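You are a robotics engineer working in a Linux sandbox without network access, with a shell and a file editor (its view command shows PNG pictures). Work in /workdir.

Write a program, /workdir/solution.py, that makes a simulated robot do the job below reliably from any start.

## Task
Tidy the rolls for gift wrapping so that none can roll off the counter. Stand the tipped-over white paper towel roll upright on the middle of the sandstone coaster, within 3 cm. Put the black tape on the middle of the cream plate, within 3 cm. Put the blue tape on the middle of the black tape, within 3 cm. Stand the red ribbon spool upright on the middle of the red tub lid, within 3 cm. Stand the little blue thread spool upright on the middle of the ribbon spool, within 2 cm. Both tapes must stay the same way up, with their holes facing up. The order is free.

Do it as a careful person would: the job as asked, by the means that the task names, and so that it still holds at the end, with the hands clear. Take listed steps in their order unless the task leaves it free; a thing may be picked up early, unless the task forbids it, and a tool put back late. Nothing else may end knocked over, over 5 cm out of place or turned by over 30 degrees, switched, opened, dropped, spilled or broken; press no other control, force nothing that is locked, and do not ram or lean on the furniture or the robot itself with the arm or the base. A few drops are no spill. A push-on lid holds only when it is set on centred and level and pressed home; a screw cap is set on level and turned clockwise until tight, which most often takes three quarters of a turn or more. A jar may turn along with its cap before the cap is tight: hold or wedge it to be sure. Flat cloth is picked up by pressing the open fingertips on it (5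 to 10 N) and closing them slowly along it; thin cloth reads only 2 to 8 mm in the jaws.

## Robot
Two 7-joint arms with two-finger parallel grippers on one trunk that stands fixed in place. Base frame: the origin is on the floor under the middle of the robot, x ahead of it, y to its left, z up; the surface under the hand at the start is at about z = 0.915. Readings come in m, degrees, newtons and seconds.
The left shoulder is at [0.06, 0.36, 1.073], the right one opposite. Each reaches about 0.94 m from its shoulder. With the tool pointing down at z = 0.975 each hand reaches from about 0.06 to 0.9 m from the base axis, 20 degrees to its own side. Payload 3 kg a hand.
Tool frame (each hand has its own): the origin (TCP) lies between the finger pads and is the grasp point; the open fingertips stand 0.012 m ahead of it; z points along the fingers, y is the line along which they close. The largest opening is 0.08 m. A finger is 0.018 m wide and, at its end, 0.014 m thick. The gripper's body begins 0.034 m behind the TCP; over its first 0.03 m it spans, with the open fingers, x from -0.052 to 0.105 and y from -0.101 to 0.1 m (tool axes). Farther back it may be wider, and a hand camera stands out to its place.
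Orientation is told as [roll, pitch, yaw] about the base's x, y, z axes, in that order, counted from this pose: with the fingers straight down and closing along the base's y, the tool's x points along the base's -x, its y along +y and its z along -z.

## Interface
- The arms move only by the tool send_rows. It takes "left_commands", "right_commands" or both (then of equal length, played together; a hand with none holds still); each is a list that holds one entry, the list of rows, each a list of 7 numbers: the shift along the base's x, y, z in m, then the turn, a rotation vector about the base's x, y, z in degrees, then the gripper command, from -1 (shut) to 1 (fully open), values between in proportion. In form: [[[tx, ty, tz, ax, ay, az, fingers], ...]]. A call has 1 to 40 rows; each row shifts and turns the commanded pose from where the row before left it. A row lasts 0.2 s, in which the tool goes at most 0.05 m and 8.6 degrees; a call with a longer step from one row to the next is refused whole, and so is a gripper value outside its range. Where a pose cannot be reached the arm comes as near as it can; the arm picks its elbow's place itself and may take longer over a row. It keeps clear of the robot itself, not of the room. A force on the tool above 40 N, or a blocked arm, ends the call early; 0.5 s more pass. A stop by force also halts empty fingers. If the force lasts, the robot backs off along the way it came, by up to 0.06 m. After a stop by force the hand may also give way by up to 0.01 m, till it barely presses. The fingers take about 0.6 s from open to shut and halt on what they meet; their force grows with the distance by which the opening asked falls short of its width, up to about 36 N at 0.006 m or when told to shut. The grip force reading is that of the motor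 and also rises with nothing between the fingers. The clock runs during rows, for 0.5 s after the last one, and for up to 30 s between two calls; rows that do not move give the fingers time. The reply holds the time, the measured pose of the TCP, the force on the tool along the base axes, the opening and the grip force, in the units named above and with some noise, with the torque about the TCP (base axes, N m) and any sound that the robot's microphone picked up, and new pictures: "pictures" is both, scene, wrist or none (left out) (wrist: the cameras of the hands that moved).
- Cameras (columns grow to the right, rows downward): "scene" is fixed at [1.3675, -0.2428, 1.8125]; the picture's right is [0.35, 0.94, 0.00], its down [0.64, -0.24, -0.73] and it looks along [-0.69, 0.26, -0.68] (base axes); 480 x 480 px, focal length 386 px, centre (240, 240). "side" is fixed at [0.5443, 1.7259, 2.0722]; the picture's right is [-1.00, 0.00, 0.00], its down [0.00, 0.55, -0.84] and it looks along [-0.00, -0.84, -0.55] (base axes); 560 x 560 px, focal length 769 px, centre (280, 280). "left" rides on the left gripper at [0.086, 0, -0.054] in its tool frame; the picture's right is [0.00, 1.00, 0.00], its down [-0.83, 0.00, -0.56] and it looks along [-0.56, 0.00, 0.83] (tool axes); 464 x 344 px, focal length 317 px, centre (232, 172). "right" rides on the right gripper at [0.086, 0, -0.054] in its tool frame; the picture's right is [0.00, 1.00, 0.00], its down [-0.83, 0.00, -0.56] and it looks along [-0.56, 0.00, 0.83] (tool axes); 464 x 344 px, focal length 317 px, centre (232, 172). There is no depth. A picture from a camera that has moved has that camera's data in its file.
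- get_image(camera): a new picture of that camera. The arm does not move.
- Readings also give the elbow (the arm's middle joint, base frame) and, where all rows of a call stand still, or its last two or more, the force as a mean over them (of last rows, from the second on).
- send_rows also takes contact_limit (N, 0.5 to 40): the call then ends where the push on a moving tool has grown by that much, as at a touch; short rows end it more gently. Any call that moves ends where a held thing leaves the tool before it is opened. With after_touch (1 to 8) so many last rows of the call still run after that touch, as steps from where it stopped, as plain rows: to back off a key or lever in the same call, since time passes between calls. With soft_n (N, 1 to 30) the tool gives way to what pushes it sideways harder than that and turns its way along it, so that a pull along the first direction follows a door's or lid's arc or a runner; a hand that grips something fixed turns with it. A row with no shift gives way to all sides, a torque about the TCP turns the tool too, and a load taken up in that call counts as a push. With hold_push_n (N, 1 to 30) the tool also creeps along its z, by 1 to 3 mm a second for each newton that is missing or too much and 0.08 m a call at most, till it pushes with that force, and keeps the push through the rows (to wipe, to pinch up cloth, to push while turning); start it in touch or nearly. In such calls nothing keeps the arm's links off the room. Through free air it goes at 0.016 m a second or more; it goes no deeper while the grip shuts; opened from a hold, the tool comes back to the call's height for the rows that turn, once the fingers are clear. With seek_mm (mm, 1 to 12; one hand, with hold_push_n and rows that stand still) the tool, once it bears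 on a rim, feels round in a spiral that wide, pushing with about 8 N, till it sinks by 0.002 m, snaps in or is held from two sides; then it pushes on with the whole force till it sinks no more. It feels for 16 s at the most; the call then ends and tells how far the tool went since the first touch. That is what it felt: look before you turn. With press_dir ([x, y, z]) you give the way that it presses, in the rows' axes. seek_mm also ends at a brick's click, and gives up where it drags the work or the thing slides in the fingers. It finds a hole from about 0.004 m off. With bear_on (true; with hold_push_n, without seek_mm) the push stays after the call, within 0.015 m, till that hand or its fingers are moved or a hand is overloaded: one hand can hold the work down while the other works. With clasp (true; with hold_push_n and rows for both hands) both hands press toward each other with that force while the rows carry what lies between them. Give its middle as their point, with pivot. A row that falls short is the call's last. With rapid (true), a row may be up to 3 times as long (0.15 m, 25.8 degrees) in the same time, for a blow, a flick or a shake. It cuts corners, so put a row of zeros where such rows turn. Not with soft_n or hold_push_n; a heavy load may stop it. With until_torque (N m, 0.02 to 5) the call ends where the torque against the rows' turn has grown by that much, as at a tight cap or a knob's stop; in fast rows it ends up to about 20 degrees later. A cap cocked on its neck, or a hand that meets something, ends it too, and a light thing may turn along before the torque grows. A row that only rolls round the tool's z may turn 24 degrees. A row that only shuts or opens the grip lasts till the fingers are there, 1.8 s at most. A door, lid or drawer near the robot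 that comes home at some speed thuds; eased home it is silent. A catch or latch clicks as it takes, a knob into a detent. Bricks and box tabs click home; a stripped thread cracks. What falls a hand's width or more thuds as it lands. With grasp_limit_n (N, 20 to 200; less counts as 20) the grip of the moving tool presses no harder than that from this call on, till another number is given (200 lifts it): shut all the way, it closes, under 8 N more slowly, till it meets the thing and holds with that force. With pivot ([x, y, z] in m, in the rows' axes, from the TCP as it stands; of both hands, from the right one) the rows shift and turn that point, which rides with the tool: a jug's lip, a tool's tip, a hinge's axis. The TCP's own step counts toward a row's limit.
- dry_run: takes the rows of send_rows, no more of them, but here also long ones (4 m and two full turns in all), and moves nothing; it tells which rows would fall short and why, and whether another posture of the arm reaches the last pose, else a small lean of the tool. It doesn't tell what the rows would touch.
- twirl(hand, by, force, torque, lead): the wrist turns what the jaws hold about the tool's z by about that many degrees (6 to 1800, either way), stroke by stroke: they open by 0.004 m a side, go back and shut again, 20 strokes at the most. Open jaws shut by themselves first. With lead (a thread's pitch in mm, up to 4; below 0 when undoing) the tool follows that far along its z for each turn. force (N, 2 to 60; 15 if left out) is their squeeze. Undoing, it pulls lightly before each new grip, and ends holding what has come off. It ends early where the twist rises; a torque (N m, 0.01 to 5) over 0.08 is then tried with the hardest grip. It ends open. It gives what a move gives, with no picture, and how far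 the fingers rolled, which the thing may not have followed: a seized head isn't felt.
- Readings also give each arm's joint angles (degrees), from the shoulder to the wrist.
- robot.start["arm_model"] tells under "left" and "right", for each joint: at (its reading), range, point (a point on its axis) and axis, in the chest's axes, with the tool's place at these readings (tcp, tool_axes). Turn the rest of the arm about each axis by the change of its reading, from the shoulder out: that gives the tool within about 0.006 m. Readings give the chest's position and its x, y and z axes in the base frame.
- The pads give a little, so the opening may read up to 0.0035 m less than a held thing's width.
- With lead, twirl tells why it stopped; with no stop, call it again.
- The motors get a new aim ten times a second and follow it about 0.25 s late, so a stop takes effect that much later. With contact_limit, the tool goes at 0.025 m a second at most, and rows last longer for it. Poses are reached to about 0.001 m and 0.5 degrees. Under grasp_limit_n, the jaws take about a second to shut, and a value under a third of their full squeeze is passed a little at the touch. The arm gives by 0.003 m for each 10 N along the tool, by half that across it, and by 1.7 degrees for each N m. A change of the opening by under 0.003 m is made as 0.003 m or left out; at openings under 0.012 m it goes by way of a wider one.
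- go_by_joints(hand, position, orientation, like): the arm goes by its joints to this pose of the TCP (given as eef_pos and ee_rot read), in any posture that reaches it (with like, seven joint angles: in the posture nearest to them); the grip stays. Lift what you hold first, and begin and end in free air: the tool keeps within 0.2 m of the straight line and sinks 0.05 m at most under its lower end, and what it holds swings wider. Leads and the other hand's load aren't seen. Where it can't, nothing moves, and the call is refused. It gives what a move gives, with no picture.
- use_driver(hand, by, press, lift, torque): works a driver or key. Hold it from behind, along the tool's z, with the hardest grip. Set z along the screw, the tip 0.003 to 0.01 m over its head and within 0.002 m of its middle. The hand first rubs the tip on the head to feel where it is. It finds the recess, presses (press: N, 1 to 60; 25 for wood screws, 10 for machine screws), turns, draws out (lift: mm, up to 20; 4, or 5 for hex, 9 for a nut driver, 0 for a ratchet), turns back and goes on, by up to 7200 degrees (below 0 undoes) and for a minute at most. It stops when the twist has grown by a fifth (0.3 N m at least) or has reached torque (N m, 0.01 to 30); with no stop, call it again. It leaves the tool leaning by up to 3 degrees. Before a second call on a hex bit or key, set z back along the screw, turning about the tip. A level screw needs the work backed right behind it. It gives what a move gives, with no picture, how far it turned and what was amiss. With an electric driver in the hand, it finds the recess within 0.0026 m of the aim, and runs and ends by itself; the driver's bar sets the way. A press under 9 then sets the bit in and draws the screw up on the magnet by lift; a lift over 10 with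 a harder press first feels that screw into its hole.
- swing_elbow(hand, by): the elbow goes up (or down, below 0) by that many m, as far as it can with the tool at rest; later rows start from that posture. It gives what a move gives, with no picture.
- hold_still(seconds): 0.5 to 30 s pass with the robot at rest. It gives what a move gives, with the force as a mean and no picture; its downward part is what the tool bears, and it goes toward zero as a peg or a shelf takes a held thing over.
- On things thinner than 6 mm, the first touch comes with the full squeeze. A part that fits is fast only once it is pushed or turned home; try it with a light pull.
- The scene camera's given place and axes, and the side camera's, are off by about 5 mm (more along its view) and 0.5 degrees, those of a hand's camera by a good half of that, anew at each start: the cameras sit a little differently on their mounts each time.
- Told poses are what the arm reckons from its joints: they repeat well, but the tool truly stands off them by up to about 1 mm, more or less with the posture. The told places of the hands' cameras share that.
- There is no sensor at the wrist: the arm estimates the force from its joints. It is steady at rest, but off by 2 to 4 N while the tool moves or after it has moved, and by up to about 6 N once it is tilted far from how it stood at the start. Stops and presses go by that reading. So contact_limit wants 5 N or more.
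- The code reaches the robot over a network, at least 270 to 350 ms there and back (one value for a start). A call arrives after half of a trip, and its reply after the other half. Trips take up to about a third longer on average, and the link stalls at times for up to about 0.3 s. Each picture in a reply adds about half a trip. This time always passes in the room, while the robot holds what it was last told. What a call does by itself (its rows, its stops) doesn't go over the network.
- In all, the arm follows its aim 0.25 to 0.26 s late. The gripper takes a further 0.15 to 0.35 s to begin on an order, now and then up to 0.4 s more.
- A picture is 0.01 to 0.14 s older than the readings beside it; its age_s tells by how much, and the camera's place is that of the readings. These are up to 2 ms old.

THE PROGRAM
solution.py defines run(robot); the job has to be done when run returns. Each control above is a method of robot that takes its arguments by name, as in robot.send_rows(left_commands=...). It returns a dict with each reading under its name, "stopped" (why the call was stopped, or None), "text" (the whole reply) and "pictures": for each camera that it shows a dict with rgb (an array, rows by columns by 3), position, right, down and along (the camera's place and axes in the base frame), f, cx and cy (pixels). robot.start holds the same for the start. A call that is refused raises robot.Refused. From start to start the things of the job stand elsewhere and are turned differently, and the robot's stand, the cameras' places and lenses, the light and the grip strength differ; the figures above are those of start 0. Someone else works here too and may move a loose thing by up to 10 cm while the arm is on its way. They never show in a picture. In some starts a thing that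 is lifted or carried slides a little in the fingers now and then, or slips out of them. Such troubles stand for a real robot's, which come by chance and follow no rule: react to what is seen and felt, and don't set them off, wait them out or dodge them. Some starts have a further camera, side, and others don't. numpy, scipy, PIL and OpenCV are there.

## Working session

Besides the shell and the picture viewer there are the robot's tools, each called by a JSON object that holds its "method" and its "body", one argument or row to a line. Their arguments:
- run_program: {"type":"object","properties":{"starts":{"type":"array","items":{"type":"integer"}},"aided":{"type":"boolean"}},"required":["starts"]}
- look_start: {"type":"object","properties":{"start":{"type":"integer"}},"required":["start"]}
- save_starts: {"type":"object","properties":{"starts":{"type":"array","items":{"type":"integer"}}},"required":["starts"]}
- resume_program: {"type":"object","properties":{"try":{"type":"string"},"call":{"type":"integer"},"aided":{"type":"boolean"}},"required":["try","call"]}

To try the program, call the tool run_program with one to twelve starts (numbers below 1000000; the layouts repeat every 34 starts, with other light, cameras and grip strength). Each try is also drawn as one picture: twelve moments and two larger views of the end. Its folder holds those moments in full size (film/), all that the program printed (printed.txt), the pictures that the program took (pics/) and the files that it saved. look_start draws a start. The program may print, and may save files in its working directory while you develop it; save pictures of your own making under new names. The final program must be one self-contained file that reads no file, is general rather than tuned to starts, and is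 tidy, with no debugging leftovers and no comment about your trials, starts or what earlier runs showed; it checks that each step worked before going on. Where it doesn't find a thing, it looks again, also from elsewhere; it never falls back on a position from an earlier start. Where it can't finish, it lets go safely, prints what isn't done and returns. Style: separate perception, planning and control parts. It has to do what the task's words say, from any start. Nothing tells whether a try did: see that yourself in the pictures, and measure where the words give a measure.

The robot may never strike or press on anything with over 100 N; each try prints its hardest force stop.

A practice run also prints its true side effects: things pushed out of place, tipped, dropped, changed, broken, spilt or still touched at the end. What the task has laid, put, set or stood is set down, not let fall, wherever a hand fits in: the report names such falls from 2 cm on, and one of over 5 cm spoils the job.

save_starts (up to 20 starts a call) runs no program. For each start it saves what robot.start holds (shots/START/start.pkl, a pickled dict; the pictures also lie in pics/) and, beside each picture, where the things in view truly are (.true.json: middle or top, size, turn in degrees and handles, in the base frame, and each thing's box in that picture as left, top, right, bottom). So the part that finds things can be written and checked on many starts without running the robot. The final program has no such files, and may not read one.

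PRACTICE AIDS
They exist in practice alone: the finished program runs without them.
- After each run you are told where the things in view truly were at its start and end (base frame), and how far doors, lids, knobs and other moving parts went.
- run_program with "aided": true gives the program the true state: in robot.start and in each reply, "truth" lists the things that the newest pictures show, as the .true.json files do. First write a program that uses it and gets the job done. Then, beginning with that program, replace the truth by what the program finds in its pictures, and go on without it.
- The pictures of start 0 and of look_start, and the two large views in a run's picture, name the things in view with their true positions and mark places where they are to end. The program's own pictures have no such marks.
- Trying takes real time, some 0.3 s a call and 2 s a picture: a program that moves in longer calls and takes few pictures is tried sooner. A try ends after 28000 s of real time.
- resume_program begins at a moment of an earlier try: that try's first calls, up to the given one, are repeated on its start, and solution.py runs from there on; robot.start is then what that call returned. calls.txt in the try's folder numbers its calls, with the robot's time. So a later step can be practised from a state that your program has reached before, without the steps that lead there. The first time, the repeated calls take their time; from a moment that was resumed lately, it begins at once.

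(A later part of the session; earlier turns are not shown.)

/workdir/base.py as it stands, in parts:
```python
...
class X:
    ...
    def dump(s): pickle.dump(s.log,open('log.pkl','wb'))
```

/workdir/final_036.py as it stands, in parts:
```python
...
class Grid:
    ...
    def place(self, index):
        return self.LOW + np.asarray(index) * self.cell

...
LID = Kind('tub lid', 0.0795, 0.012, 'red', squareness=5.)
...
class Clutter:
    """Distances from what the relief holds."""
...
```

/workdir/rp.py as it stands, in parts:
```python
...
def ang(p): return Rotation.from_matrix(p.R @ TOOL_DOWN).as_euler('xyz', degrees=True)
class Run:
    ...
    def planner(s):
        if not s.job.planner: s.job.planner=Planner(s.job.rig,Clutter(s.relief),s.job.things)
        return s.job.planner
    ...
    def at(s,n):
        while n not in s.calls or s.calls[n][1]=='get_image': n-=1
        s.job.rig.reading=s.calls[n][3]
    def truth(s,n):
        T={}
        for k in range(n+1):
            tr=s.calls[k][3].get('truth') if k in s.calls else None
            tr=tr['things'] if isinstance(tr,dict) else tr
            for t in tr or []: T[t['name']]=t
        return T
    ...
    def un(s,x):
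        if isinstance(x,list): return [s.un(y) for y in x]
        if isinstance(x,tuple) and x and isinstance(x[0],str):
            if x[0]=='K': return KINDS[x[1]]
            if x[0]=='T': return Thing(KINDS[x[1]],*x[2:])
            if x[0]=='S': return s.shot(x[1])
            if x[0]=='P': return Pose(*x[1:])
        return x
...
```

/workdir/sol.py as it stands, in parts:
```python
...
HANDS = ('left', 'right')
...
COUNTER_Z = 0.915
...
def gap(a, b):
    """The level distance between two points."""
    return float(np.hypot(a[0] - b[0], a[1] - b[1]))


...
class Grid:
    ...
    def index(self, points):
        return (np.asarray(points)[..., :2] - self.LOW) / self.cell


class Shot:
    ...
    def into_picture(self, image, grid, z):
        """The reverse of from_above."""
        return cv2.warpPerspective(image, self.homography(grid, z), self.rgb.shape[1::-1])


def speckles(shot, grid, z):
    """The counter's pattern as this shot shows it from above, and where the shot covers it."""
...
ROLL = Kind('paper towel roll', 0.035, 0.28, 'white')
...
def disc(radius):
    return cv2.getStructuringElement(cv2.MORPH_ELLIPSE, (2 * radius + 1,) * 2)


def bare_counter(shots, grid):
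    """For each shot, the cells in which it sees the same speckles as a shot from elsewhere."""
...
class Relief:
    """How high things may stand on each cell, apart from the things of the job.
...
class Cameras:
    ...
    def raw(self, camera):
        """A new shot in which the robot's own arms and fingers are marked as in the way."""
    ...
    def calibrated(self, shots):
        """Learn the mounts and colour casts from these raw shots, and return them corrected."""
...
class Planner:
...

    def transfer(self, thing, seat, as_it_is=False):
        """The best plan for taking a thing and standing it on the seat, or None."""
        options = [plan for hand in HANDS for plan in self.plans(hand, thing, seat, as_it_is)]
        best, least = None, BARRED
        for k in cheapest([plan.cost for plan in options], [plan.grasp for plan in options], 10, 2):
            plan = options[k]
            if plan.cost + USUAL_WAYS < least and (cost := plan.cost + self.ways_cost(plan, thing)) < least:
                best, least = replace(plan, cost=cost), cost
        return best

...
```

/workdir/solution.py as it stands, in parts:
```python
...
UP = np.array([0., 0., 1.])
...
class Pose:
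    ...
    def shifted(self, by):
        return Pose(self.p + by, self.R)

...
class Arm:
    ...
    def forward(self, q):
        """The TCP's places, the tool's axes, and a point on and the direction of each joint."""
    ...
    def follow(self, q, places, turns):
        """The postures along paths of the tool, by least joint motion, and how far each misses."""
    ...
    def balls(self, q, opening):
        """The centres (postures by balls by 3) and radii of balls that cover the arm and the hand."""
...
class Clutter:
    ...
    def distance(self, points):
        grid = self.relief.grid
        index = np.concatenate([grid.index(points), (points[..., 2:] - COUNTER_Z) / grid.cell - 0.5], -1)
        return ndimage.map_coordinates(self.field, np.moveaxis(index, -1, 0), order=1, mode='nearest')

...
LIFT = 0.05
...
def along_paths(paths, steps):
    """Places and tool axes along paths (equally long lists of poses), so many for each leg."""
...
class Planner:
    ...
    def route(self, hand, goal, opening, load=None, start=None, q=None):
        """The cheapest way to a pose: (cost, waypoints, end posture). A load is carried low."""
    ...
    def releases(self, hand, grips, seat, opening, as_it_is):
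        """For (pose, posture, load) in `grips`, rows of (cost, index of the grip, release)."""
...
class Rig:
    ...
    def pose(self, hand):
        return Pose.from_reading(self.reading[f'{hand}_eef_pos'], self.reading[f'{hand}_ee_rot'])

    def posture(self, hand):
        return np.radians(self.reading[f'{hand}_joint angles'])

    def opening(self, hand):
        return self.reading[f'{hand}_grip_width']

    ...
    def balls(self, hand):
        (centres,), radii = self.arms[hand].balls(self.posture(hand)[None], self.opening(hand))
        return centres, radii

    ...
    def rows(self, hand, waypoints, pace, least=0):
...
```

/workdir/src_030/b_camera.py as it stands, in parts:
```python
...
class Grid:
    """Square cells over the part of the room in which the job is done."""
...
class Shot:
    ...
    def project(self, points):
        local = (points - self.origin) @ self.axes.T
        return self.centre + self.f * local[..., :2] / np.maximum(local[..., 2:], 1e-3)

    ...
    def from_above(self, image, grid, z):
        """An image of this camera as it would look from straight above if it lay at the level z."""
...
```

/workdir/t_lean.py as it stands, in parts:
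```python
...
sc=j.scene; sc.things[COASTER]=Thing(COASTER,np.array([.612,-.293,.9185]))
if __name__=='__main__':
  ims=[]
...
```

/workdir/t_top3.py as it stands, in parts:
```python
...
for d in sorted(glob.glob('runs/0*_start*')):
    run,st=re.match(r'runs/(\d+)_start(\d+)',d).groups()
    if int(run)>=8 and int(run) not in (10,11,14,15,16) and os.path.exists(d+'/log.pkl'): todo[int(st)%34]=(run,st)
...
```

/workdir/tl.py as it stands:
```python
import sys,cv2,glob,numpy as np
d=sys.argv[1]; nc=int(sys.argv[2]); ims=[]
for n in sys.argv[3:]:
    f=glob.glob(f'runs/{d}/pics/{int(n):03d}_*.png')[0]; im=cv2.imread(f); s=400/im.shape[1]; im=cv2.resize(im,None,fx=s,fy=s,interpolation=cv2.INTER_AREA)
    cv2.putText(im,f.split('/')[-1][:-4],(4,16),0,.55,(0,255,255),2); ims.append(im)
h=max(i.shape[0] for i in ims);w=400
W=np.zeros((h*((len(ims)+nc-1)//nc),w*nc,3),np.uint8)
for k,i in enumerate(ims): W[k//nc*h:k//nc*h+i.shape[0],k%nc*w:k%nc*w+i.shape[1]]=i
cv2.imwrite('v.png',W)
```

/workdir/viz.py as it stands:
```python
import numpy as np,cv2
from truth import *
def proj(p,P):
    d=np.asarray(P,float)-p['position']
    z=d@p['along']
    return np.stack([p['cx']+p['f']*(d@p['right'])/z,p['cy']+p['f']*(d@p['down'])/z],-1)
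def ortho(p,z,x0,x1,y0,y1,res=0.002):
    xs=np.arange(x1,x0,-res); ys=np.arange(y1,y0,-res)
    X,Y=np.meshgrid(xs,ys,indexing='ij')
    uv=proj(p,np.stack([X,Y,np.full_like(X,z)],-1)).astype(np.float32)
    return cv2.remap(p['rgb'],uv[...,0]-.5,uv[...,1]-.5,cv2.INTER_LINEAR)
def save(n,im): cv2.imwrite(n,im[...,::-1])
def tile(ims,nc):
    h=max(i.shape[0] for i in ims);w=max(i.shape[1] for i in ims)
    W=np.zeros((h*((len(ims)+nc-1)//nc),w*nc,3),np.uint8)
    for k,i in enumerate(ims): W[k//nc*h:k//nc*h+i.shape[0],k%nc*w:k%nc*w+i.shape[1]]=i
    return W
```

View /workdir/v.png

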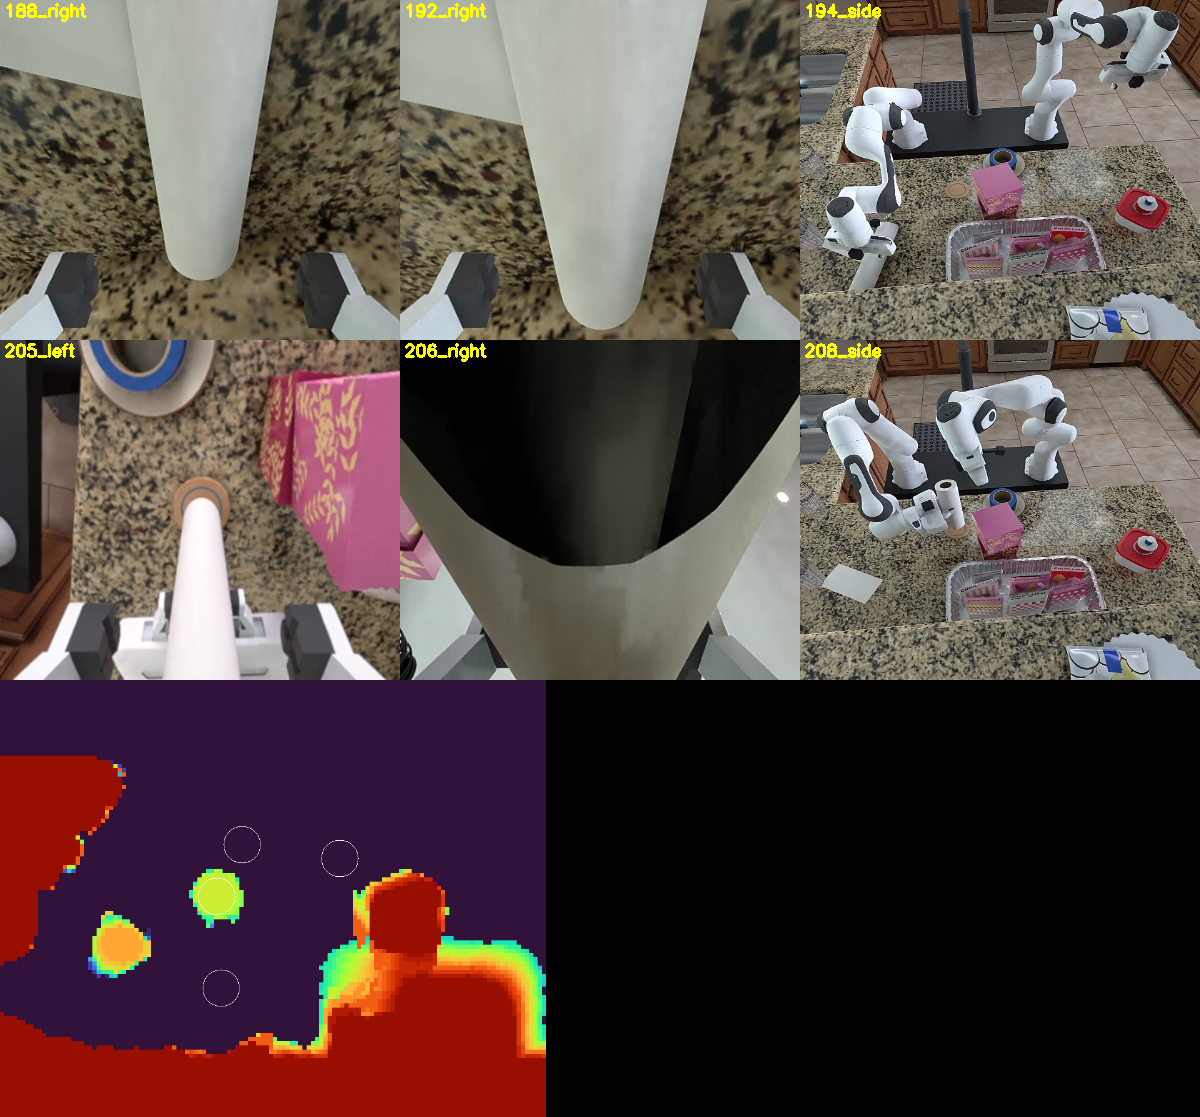

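```bash
cd /workdir && cp runs/032_start227/solution.py diag.py && cp diag.py solution.py
```

```text
(no output)
```

{"method": "resume_program", "body": {
  "try": "036_start230",
  "call": 172,
  "aided": true
}}

```text
start 230: the program ran to its end; ended at 377 s after 4 calls; force stops 0; side effects: paper towel roll is still touched; picture: runs/038_start230/film.png
truly, at the start (base frame, m): paper towel roll middle [0.869, -0.378, 0.951], turned 76.0 degrees; sandstone coaster middle [0.56, -0.096, 0.918], turned -111.0 degrees; duct tape middle [0.402, -0.199, 0.939], turned 55.0 degrees; side plate middle [0.436, 0.109, 0.924], turned -9.0 degrees; masking tape middle [0.534, 0.383, 0.927], turned 150.0 degrees; ribbon spool middle [0.385, 0.411, 0.935], turned -135.0 degrees; food tub lid middle [0.771, 0.578, 1.013], turned -42.0 degrees; thread spool middle [0.384, 0.545, 0.931], turned -77.0 degrees; gift box lid middle [0.692, 0.059, 1.174], turned -72.0 degrees; pink gift box middle [0.692, 0.059, 1.118], turned -72.0 degrees; gift box lid middle [0.688, 0.055, 1.038], turned -81.0 degrees; pink gift box middle [0.688, 0.055, 0.981], turned -81.0 degrees; cake candles pack middle [0.856, 0.01, 1.008], turned -84.0 degrees; treat bags pack middle [0.905, -0.02, 1.02], turned -76.0 degrees; food tub middle [0.771, 0.578, 0.961], turned -42.0 degrees; streamers pack middle [0.907, 0.141, 1.036], turned -90.0 degrees
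truly, at the end (base frame, m): paper towel roll middle [0.672, -0.195, 1.113], turned 120.0 degrees; sandstone coaster middle [0.56, -0.096, 0.918], turned -111.0 degrees; duct tape middle [0.436, 0.107, 0.946], turned 127.0 degrees; side plate middle [0.436, 0.109, 0.924], turned -9.0 degrees; masking tape middle [0.436, 0.105, 0.982], turned 137.0 degrees; ribbon spool middle [0.772, 0.577, 1.038], turned 165.0 degrees; food tub lid middle [0.771, 0.578, 1.013], turned -42.0 degrees; thread spool middle [0.771, 0.578, 1.074], turned -167.0 degrees; ribbed tumbler middle [0.611, -0.361, 0.991], turned 7.0 degrees; pink gift box middle [0.692, 0.059, 1.118], turned -72.0 degrees; gift box lid middle [0.692, 0.059, 1.174], turned -72.0 degrees; gift box lid middle [0.688, 0.055, 1.038], turned -81.0 degrees; pink gift box middle [0.688, 0.055, 0.981], turned -81.0 degrees; cake candles pack middle [0.856, 0.01, 1.008], turned -84.0 degrees; treat bags pack middle [0.905, -0.02, 1.02], turned -76.0 degrees; paper straws pack middle [0.97, -0.005, 1.041], turned -94.0 degrees
time_s: 374.4
left_eef_pos: [0.4017, 0.52, 1.3601]
left_ee_rot: [-0.3, 9.9, 0.2]
left_force: [-1.3, -1.4, -0.4]
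left_ft_torque: [0.17, -0.19, -0.12]
left_grip_width: 0.0588
left_grasp_force: 0.1
left_joint angles: [-7.6, -19.7, -11.1, 94.1, -7.0, 114.7, -19.9]
left_elbow: [0.0278, 0.3721, 1.3981]
right_eef_pos: [0.6736, -0.2011, 1.131]
right_ee_rot: [-177.8, -77.8, -76.6]
right_force: [-0.2, -0.5, -0.7]
right_ft_torque: [-0.03, -0.43, -0.04]
right_grip_width: 0.0557
right_grasp_force: 27.9
right_joint angles: [-38.3, 41.2, 42.7, 92.8, 68.2, 97.5, -121.0]
right_elbow: [0.2938, -0.473, 1.271]
right joints allow a turn about the tool's z of: [240.0, -90.0]
the right wrist leant on something, up to 37 N
chest position: [-0.0001, 0.0001, 1.0729]
chest axes: [[1.0, 0.0, 0.0001], [0.0, 1.0, 0.0], [-0.0001, 0.0, 1.0]]
hardest press of base, trunk or arm so far: 36 N
```

```bash
cd /workdir && cp final_036.py solution.py && cat > t_wr.py <<'EOF'
from rp import *
import json
r=Run('037',230); P=r.planner(); rig=r.job.rig; arm=rig.arms['right']
q=np.radians([-38.3, 41.2, 42.7, 92.8, 68.2, 97.5, -121.0])
def gaps(q,c=(0.65,-0.388)):
    cs,rad=arm.balls(q,0.055)
    out=np.hypot(cs[...,0]-c[0],cs[...,1]-c[1])-0.045; up=cs[...,2]-1.063
    return np.hypot(np.maximum(out,0),np.maximum(up,0))-rad,P.clutter.distance(cs)-rad,cs
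g,c,cs=gaps(q[None]); print('true gap',g.min(),g.argmin(),'relief',c.min(),c.argmin(),cs[0,g.argmin()],'moved',gaps(q[None],(0.611,-0.361))[0].min())
print(arm.forward(q[None])[2][0,3:])
e=[e for e in r.states if e[2]=='best_release'][-1]; a,kw=r.load(e); hand,seat=a[:2]
load=rig.loads[hand]; start=rig.pose(hand); q0=rig.posture(hand)
opts=P.releases(hand,[(start,q0,load)],seat,0.08,False)
for cost,_,rel in sorted(opts,key=lambda o:o[0])[:6]:
    wc,way,qe=P.route(hand,rel.shifted(UP*LIFT),rig.opening(hand),load)
    places,turns=along_paths([[start,start]+way],(1,3,9,9,3)); post,miss=arm.follow(q0[None],places,turns)
    g,c,_=gaps(post[0]); print(round(cost,1),round(wc,1),ang(rel).round(),[w.p for w in way[:3]],ang(way[1]).round(),'rows',len(rig.rows(hand,way[:-1],rig.LADEN)),'gap %.3f relief %.3f'%(g.min(),c.min()))
EOF
python t_wr.py; grep -c "leant" runs/*/printed.txt | grep -v ":0"
```

```text
true gap -0.006043342725990525 19 relief -0.02264368733763695 29 [ 0.72  -0.366  1.094] moved 0.006988676360696909
[[ 0.294 -0.473  1.271]
 [ 0.658 -0.426  1.131]
 [ 0.658 -0.426  1.131]
 [ 0.7   -0.296  1.11 ]]
1.5 34.3 [180.  78. -15.] [array([ 0.862, -0.378,  1.112]), array([ 0.707, -0.236,  1.112]), array([ 0.552, -0.095,  1.112])] [  0.  12. 166.] rows 31 gap 0.078 relief 0.027
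1.8 35.3 [180.  78.   0.] [array([ 0.862, -0.378,  1.112]), array([ 0.707, -0.237,  1.112]), array([ 0.551, -0.097,  1.112])] [  0.  12. 166.] rows 31 gap 0.077 relief 0.042
3.2 33.8 [180.  78. -30.] [array([ 0.862, -0.378,  1.112]), array([ 0.707, -0.236,  1.112]), array([ 0.553, -0.093,  1.112])] [  0.  12. 166.] rows 31 gap 0.078 relief 0.013
15.2 8.1 [ -0. -78.  61.] [array([ 0.862, -0.378,  1.112]), array([ 0.709, -0.241,  1.112]), array([ 0.556, -0.104,  1.112])] [-27. -30. 128.] rows 29 gap 0.021 relief 0.010
15.3 12.1 [ -0. -78.  46.] [array([ 0.862, -0.378,  1.112]), array([ 0.708, -0.24 ,  1.112]), array([ 0.554, -0.103,  1.112])] [-31. -29. 122.] rows 31 gap 0.016 relief 0.005
15.9 6.1 [ -0. -78.  76.] [array([ 0.862, -0.378,  1.112]), array([ 0.71 , -0.241,  1.112]), array([ 0.558, -0.105,  1.112])] [-23. -31. 133.] rows 27 gap 0.031 relief 0.020
runs/038_start230/printed.txt:1
```

```bash
cd /workdir && python tl.py 036_start238 3 91 98 99 106 109 123
```

```text
(no output)
```

View /workdir/v.png

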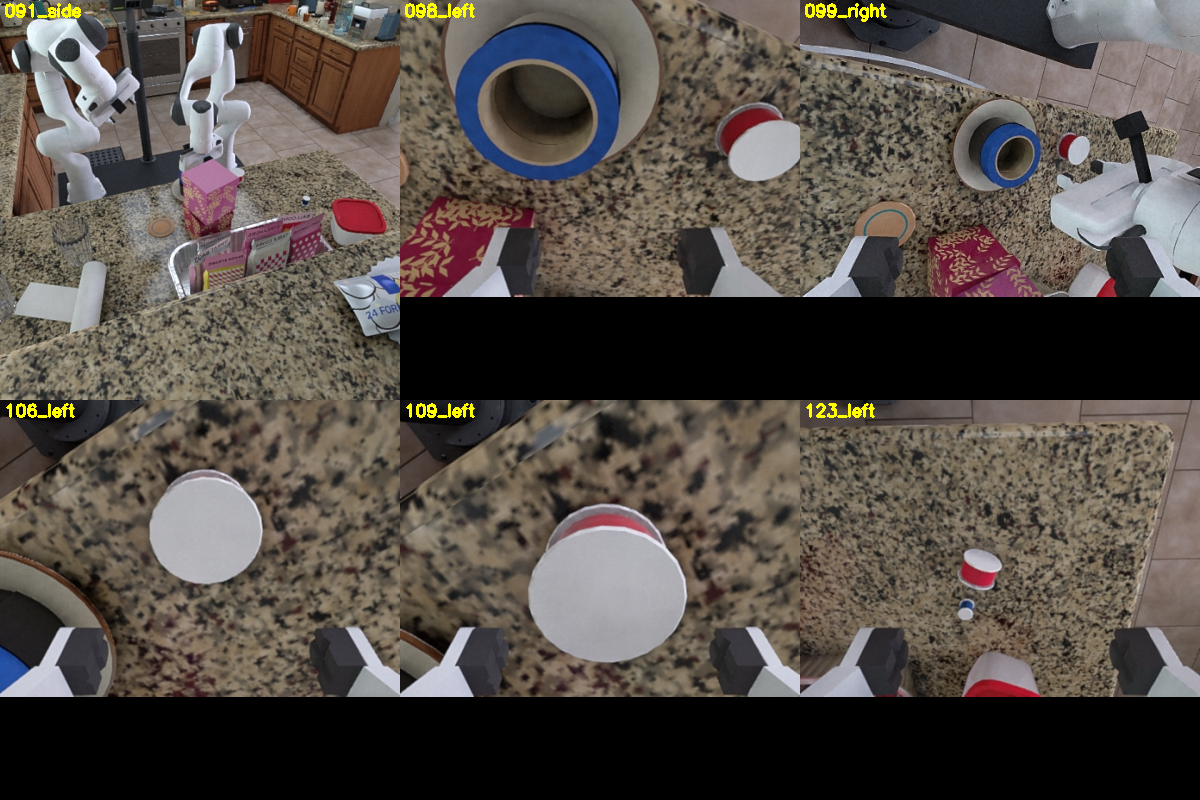

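```bash
cd /workdir && cat > t_wr2.py <<'EOF'
from rp import *
import json,re
def rebuild(r,d):
    ns=[n for n,e in sorted(r.calls.items()) if e[1]=='get_image' and n<28]
    fs=sorted(glob.glob(f'runs/{d}/pics/*.png'),key=lambda f:int(f.split('/')[-1].split('_')[0]))
    fs=[f for f in fs if not f.split('/')[-1].startswith('000')][:len(ns)]
    orig=r.get_image; shots=[]
    for n,f in zip(ns,fs):
        c=r.calls[n][2]['camera']; assert c in f,(c,f)
        j=json.load(open(f[:-3]+'json')); j['rgb']=np.ascontiguousarray(cv2.imread(f)[...,::-1])
        r.at(n); r.get_image=lambda camera:{'pictures':{camera:j}}; shots.append(r.job.cameras.raw(c))
    r.get_image=orig
    shots=r.job.cameras.calibrated(shots)
    e=[e for e in r.states if e[2]=='transfer'][0]; r.load(e)
    return Relief(shots,r.job.things.values())
if __name__=='__main__':
    r=Run('037',230); R=rebuild(r,'036_start230'); pickle.dump({k:v for k,v in vars(R).items() if k!='grid'},open('rel036.pkl','wb'))
    i=np.round(R.grid.index(np.array([0.65,-0.388,0.]))).astype(int); print((R.heights[i[0]-8:i[0]+9:2,i[1]-8:i[1]+9:2]*100).round().astype(int))
    r.relief=R; P=r.planner(); rig=r.job.rig; arm=rig.arms['right']
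    cs,rad=arm.balls(np.radians([[-38.3, 41.2, 42.7, 92.8, 68.2, 97.5, -121.0]]),0.055); print((P.clutter.distance(cs)-rad).min())
    e=[e for e in r.states if e[2]=='transfer' and r.un(e[3]['args'])[0].kind is ROLL][0]; a,kw=r.load(e)
    p=P.transfer(*a); print(p.cost,p.grasp.pose.p,ang(p.grasp.pose),p.release.p,ang(p.release))
EOF
python t_wr2.py
```

```text
[[0 0 0 0 0 0 0 0 0]
 [0 0 0 0 0 0 0 0 0]
 [0 0 0 0 0 0 0 0 0]
 [0 0 0 0 0 0 0 0 0]
 [0 0 0 0 0 0 0 0 0]
 [0 0 0 0 0 0 0 0 0]
 [0 0 0 0 0 0 0 0 0]
 [0 0 0 0 0 0 0 0 0]
 [0 0 0 0 0 0 0 0 0]]
0.05236417841911316
11.780015894981569 [ 0.886 -0.384  0.958] [  0.    -12.    -14.175] [ 0.561 -0.105  1.082] [180.    -78.    -74.175]
```

```bash
cd /workdir && grep -n "def speckles" -A16 src/b_camera.py; grep -n "class Grid" -A24 src/b_camera.py; cat > t_gl.py <<'EOF'
from t_wr2 import *
keep={}
oi=Relief.__init__
def init(self,shots,things): keep['shots']=shots; oi(self,shots,things)
Relief.__init__=init
r=Run('037',230); R=rebuild(r,'036_start230'); shots=keep['shots']; fine=Grid(0.003)
ag=bare_counter(shots,fine); c=np.array([0.65,-0.388,COUNTER_Z]); i=np.round(fine.index(c)).astype(int); h=55
T=[]
for s,m in zip(shots,ag):
    if s.camera=='left': continue
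    im=s.from_above(s.rgb,fine,COUNTER_Z)[i[0]-h:i[0]+h,i[1]-h:i[1]+h]; mm=m[i[0]-h:i[0]+h,i[1]-h:i[1]+h]
    im=cv2.resize(im,None,fx=2,fy=2); mm=cv2.resize(mm,None,fx=2,fy=2,interpolation=0)
    cv2.drawContours(im,cv2.findContours(mm,cv2.RETR_LIST,1)[0],-1,(0,255,0),1); cv2.circle(im,(2*h,2*h),20,(255,0,0),1)
    px=s.project(c+0.07*UP).round().astype(int); big=np.pad(s.rgb,((300,300),(300,300),(0,0))); x,y=np.clip(px,-200,660)+300
    crop=cv2.resize(big[y-80:y+80,x-80:x+80],(220,220)) if big[y-80:y+80,x-80:x+80].shape[:2]==(160,160) else np.zeros((220,220,3),np.uint8)
    T.append(np.vstack([crop,im]))
T=T[:8]; W=np.vstack([np.hstack(T[:4]),np.hstack(T[4:8])]); cv2.imwrite('v.png',W[...,::-1])
EOF
python t_gl.py
```

```text
92:def speckles(shot, grid, z):
93-    """The counter's pattern as this shot shows it from above, and where the shot covers it."""
94-    grey = np.sqrt(cv2.cvtColor(shot.rgb, cv2.COLOR_RGB2GRAY).astype(np.float32))
95-    flat = shot.from_above(cv2.GaussianBlur(grey, (0, 0), 0.6), grid, z)
96-    covered = shot.from_above(shot.usable * np.uint8(255), grid, z) == 255
97-    weight = covered.astype(np.float32)
98-
99-    def smooth(sigma):
100-        return (cv2.GaussianBlur(flat * weight, (0, 0), sigma)
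101-                / (cv2.GaussianBlur(weight, (0, 0), sigma) + 1e-6))
102-    return (smooth(0.7) - smooth(2.5)) * weight, covered
103-
104-
105-def match_speckles(shots, grid, half=9, reach=10):
106-    """Patches of the counter that two shots show: rows of (shot, place in it, shot, place)."""
107-    flats, covers = zip(*(speckles(shot, grid, COUNTER_Z) for shot in shots))
108-    square = np.ones((2 * half + 1,) * 2, np.uint8)
7:class Grid:
8-    """Square cells over the part of the room in which the job is done."""
9-    LOW, HIGH = np.array([0.14, -0.90]), np.array([1.18, 0.86])
10-
11-    def __init__(self, cell):
12-        self.cell = cell
13-        self.shape = tuple(np.round((self.HIGH - self.LOW) / cell).astype(int))
14-
15-    def place(self, index):
16-        return self.LOW + np.asarray(index) * self.cell
17-
18-    def index(self, points):
19-        return (np.asarray(points)[..., :2] - self.LOW) / self.cell
20-
21-
22-class Shot:
23-    """One picture with its camera. `usable` is False where the hand or its load is in the way."""
24-
25-    def __init__(self, camera, picture):
26-        self.camera, self.rgb = camera, picture['rgb']
27-        self.origin = np.array(picture['position'], float)
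28-        self.axes = unit(np.array([picture['right'], picture['down'], picture['along']], float))
29-        self.f = picture['f']
30-        self.centre = np.array([picture['cx'], picture['cy']]) - 0.5
31-        self.usable = np.ones(self.rgb.shape[:2], np.uint8)
```

View /workdir/v.png

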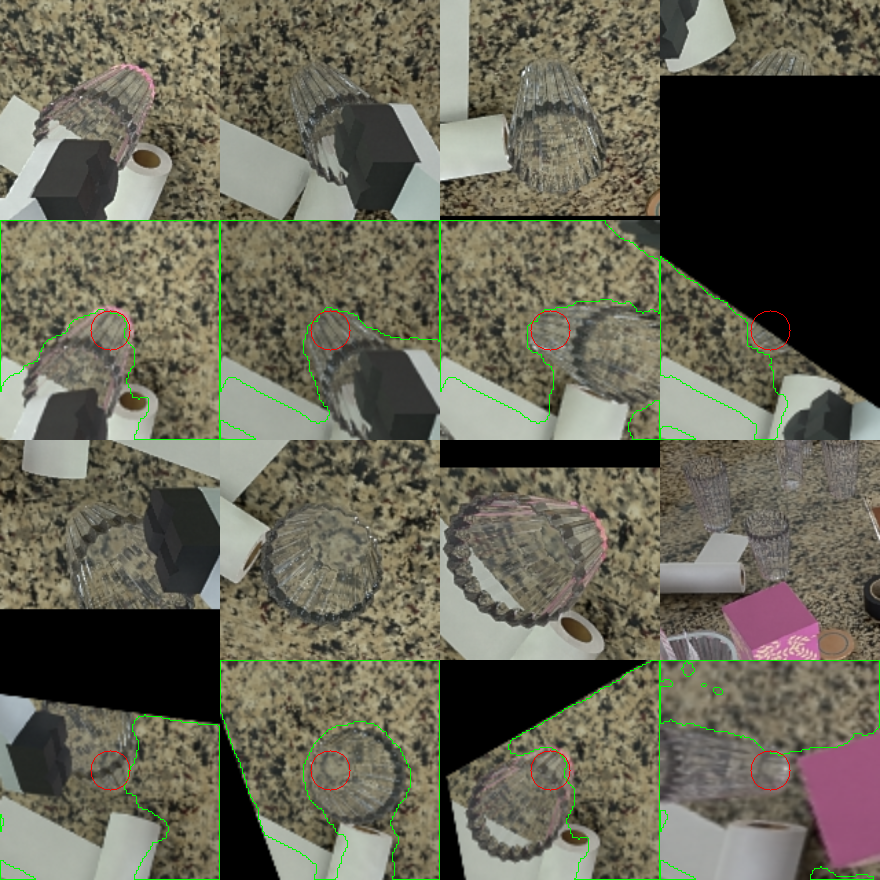

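```bash
cd /workdir && cat >> t_gl.py <<'EOF'
g=Grid(0.01); j=np.round(g.index(c)).astype(int); tot=0
for k,(s,m) in enumerate(zip(shots,ag)):
    ends=s.into_picture(cv2.erode(m,disc(2))*np.uint8(255),fine,COUNTER_Z)
    e=s.from_above(ends,g,COUNTER_Z)>200; tot=tot+e
    print(k,s.camera,s.origin.round(2),e[j[0]-3:j[0]+4,j[1]-3:j[1]+4].sum())
print(tot[j[0]-6:j[0]+7,j[1]-6:j[1]+7])
EOF
python t_gl.py
```

```text
0 left [0.38 0.22 1.48] 0
1 right [ 0.38 -0.22  1.48] 4
2 left [0.37 0.58 1.48] 0
3 right [ 0.37 -0.58  1.48] 3
4 left [0.55 0.7  1.43] 0
5 right [ 0.55 -0.7   1.44] 3
6 left [0.8  0.6  1.43] 0
7 right [ 0.8  -0.6   1.44] 1
8 left [0.82 0.28 1.44] 0
9 right [ 0.82 -0.29  1.45] 0
10 left [0.63 0.49 1.42] 0
11 right [ 0.62 -0.49  1.43] 0
12 left [0.49 0.26 1.42] 12
13 right [ 0.49 -0.26  1.43] 3
14 scene [0.71 0.89 1.95] 1
15 side [1.25 0.01 2.04] 1
[[4 5 4 5 6 5 5 5 5 6 6 7 7]
 [4 4 4 5 4 5 5 5 5 5 6 6 6]
 [4 5 5 5 4 3 3 5 4 4 5 5 6]
 [4 4 5 3 2 0 0 0 2 2 4 5 6]
 [5 4 2 2 0 0 0 0 0 2 3 5 6]
 [4 4 2 0 0 0 0 0 0 0 3 5 5]
 [4 4 3 0 0 0 0 0 1 2 4 5 5]
 [5 4 2 0 0 0 1 1 1 1 5 5 5]
 [5 5 2 0 0 0 0 1 1 1 3 5 4]
 [5 5 3 2 0 0 0 1 1 1 1 4 4]
 [5 5 4 3 2 1 0 0 0 0 0 3 4]
 [5 5 5 3 2 1 0 0 0 0 0 2 3]
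 [5 5 5 4 3 2 0 0 0 0 1 2 2]]
```

```bash
cd /workdir && nproc && free -g | head -2 && cat > gl_set.py <<'EOF'
"""Survey data set: calibrated shots of every run, with the things and the glasses' true places."""
from rp import *
import json,re,os
from multiprocessing import Pool
def devruns():
    D={}
    for d in sorted(glob.glob('runs/*/log.pkl')):
        m=re.match(r'runs/(\d+)_start(\d+)',d)
        if 12<=int(m[1])<=19 or int(m[1])==37: D[int(m[2])%34]=(m[1],int(m[2]))
    return D
def make(d):
    out=f'gl/{d}.pkl'
    if os.path.exists(out): return
    try:
        st=int(d.split('start')[1]); r=Run(*devruns()[st%34])
        ns=[n for n,e in sorted(r.calls.items()) if e[1]=='get_image' and n<28 and e[2]['camera'] in HANDS]
        fs=sorted(glob.glob(f'runs/{d}/pics/*.png'),key=lambda f:int(f.split('/')[-1].split('_')[0]))
        fs=[f for f in fs if 0<int(f.split('/')[-1].split('_')[0])][:16]
        if 'side' not in fs[15]: fs=fs[:15]
        assert 'scene' in fs[14] and len(ns)==14
        shots=[]
        for n,f in zip(ns+[25,25],fs):
            c=f.split('_')[-1][:-4]; j=json.load(open(f[:-3]+'json')); j['rgb']=np.ascontiguousarray(cv2.imread(f)[...,::-1])
            r.at(n); r.get_image=lambda camera:{'pictures':{camera:j}}; shots.append(r.job.cameras.raw(c))
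        shots=r.job.cameras.calibrated(shots)
        e=[e for e in r.states if e[2]=='transfer'][0]; r.load(e)
        roll=np.array(r.truth(27)['paper towel roll']['centre'])
        pickle.dump((shots,list(r.job.things.values()),roll),open(out,'wb'))
    except Exception as e: print(d,repr(e))
if __name__=='__main__':
    os.makedirs('gl',exist_ok=True); print(len(devruns()))
    ds=[d.split('/')[1] for d in sorted(glob.glob('runs/*_start*')) if int(d.split('/')[1][:3]) in (12,13,14,15,16,17,18,19,20,29,30,31,34,36,37)]
    print(len(ds)); 
    with Pool(int(sys.argv[1])) as p: p.map(make,ds,1)
EOF
df -h . | tail -1; time timeout 560 python gl_set.py $(nproc); ls gl | wc -l; du -sh gl
```

```text
2
               total        used        free      shared  buff/cache   available
Mem:               3           0           3           0           0           3
/dev/vda        252G  9.6G   72G  12% /
34
116
016_start122 AssertionError()
014_start122 AssertionError()
114
3.0G	gl
real	2m17.086s
user	3m20.573s
sys	0m6.391s
```

```bash
cd /workdir && cat > gl_ev.py <<'EOF'
"""Evaluate a relief variant on the survey set: how well the glasses are covered, and false clutter."""
from rp import *
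from multiprocessing import Pool
import importlib
GL={'A':((-0.219,-0.010),0.045,0.148),'B':((-0.099,-0.242),0.042,0.172),'C':((-0.464,-0.307),0.042,0.172),'D':((-0.329,-0.377),0.035,0.158)}
def measure(R,roll,things):
    C=Clutter(R); out=[]
    a=np.linspace(0,2*np.pi,16,endpoint=False)
    for o,rad,h in GL.values():
        rim=np.c_[roll[0]+o[0]+rad*np.cos(a),roll[1]+o[1]+rad*np.sin(a),np.full(16,COUNTER_Z+h)]
        out.append(C.distance(rim).max()*1000)
    P=R.grid.place(np.moveaxis(np.indices(R.grid.shape),0,-1))-roll[:2]
    free=(P[...,0]>-0.47)&(P[...,0]<-0.28)&(P[...,1]>-0.17)&(P[...,1]<1.0)
    free|=(P[...,0]>-0.3)&(P[...,0]<-0.12)&(P[...,1]>0.09)&(P[...,1]<0.28)|(P[...,0]>-0.12)&(P[...,0]<0.1)&(P[...,1]>-0.12)&(P[...,1]<0.12)
    for t in things:
        if t.kind is LID: free&=np.hypot(*np.moveaxis(P+roll[:2]-t.centre[:2],-1,0))>0.16
    return out+[(R.heights[free]>0.02).sum(),np.median(R.heights[np.hypot(P[...,0]+0.219,P[...,1]+0.01)<0.025])*1000]
def one(f):
    shots,things,roll=pickle.load(open(f,'rb'))
    R=(importlib.import_module(sys.argv[1]).Relief)(shots,things)
    return measure(R,roll,things),R.heights.astype(np.float16),roll
if __name__=='__main__':
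    fs=sorted(glob.glob('gl/*.pkl'))
    with Pool(2) as p: res=p.map(one,fs,1)
    pickle.dump((fs,res),open(f'ev_{sys.argv[1]}.pkl','wb'))
    M=np.array([r[0] for r in res])
    for k,n in enumerate(list(GL)+['false','Aheight']):
        o=np.argsort(-M[:,k]); print(n,np.percentile(M[:,k],[0,10,50,90,100]).round(),[(fs[i][3:-4].replace('_start','/'),int(M[i,k])) for i in o[:6]])
EOF
cp final_036.py v0.py; time timeout 570 python gl_ev.py v0
```

```text
A [ -8.  -7.  -4.  -3. 202.] [('036/230', 202), ('019/191', -1), ('020/210', -2), ('019/173', -2), ('019/180', -3), ('018/146', -3)]
B [-13. -12.  -9.  -7.  42.] [('017/138', 41), ('013/119', -5), ('029/17', -6), ('020/207', -6), ('034/23', -6), ('013/128', -6)]
C [-58. -38. -24. -17.  -9.] [('019/170', -8), ('012/44', -11), ('013/128', -11), ('018/149', -11), ('030/222', -11), ('013/120', -13)]
D [-58. -50. -23. -10.  -2.] [('019/170', -1), ('012/44', -3), ('013/120', -3), ('013/128', -3), ('017/130', -3), ('012/40', -3)]
false [37. 43. 52. 61. 77.] [('030/227', 77), ('031/227', 74), ('019/173', 67), ('012/57', 66), ('030/223', 65), ('019/187', 64)]
Aheight [  0. 170. 170. 180. 210.] [('018/146', 210), ('030/223', 210), ('018/149', 200), ('012/44', 190), ('018/141', 190), ('018/148', 190)]
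real	0m36.367s
user	0m56.485s
sys	0m2.825s
```

```bash
cd /workdir && cat > gl_m.py <<'EOF'
from gl_ev import *
def big(mask,grid,area=0.007):
    _, labels, stats, _ = cv2.connectedComponentsWithStats(mask)
    return mask*(stats[labels, cv2.CC_STAT_AREA] * grid.cell ** 2 >= area).astype(np.uint8)
def one(f):
    shots,things,roll=pickle.load(open(f,'rb')); grid=Grid(0.003); g=Grid(0.01)
    flats, covers = zip(*(speckles(shot, grid, COUNTER_Z) for shot in shots))
    flats = [np.tanh(flat / (0.7 * flat[cover].std() + 1e-6)) for flat, cover in zip(flats, covers)]
    around=lambda im: cv2.GaussianBlur(im,(0,0),2.5)
    st=[np.sqrt(around(f*f)+0.02) for f in flats]
    C={(a,b):around(flats[a]*flats[b])/(st[a]*st[b])*(covers[a]&covers[b]) for a,b in itertools.combinations(range(len(shots)),2) if gap(shots[a].origin,shots[b].origin)>0.11}
    out={}
    for thr in (0.6,0.7,0.76):
        same={k:cv2.morphologyEx((c>thr).astype(np.uint8),cv2.MORPH_OPEN,disc(4)) for k,c in C.items()}
        for v in ('now','two','pair','pair3'):
            ag=np.zeros((len(shots),)+grid.shape,np.uint8)
            for (a,b),m in same.items(): ag[[a,b]]|=big(m,grid,0.007 if v=='pair' else 0.003) if v.startswith('pair') else m
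            ag=np.array([big(m,grid) for m in ag])
            if v=='two': ag=ag*(ag.sum(0)>=2).astype(np.uint8)
            bare=cv2.resize(np.max([cv2.erode(m,disc(2)) for m in ag],axis=0),None,fx=1,fy=1)
            D=cv2.distanceTransform(1-bare,cv2.DIST_L2,5)*3
            row=[]
            for o,_,_ in list(GL.values()):
                i=np.round(grid.index(roll[:2]+o)).astype(int); row.append(D[i[0]-5:i[0]+6,i[1]-5:i[1]+6].max())
            out[thr,v]=row+[bare.sum()*9e-6*1000]
    return out
if __name__=='__main__':
    fs=sorted(glob.glob('gl/*.pkl'))
    with Pool(2) as p: res=p.map(one,fs,1)
    for k in res[0]:
        M=np.array([r[k] for r in res]); print(k,'A',np.sort(M[:,0])[[0,1,2,10,57]].round(),'B',np.sort(M[:,1])[[0,1,2,10,57]].round(),'D',np.sort(M[:,3])[[0,1,10]].round(),'bare',np.percentile(M[:,4],[0,10,50]).round())
EOF
time timeout 570 python gl_m.py
```

```text
multiprocessing.pool.RemoteTraceback: 
"""
Traceback (most recent call last):
  File "/workdir/gl_m.py", line 24, in one
    i=np.round(grid.index(roll[:2]+o)).astype(int); row.append(D[i[0]-5:i[0]+6,i[1]-5:i[1]+6].max())
                                                               ~~~~~~~~~~~~~~~~~~~~~~~~~~~~~~~~~~^^
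ValueError: zero-size array to reduction operation maximum which has no identity
"""

The above exception was the direct cause of the following exception:

Traceback (most recent call last):
  File "/workdir/gl_m.py", line 29, in <module>
    with Pool(2) as p: res=p.map(one,fs,1)
                           ~~~~~^^^^^^^^^^
ValueError: zero-size array to reduction operation maximum which has no identity

real	1m43.887s
user	2m32.527s
sys	0m3.043s
```

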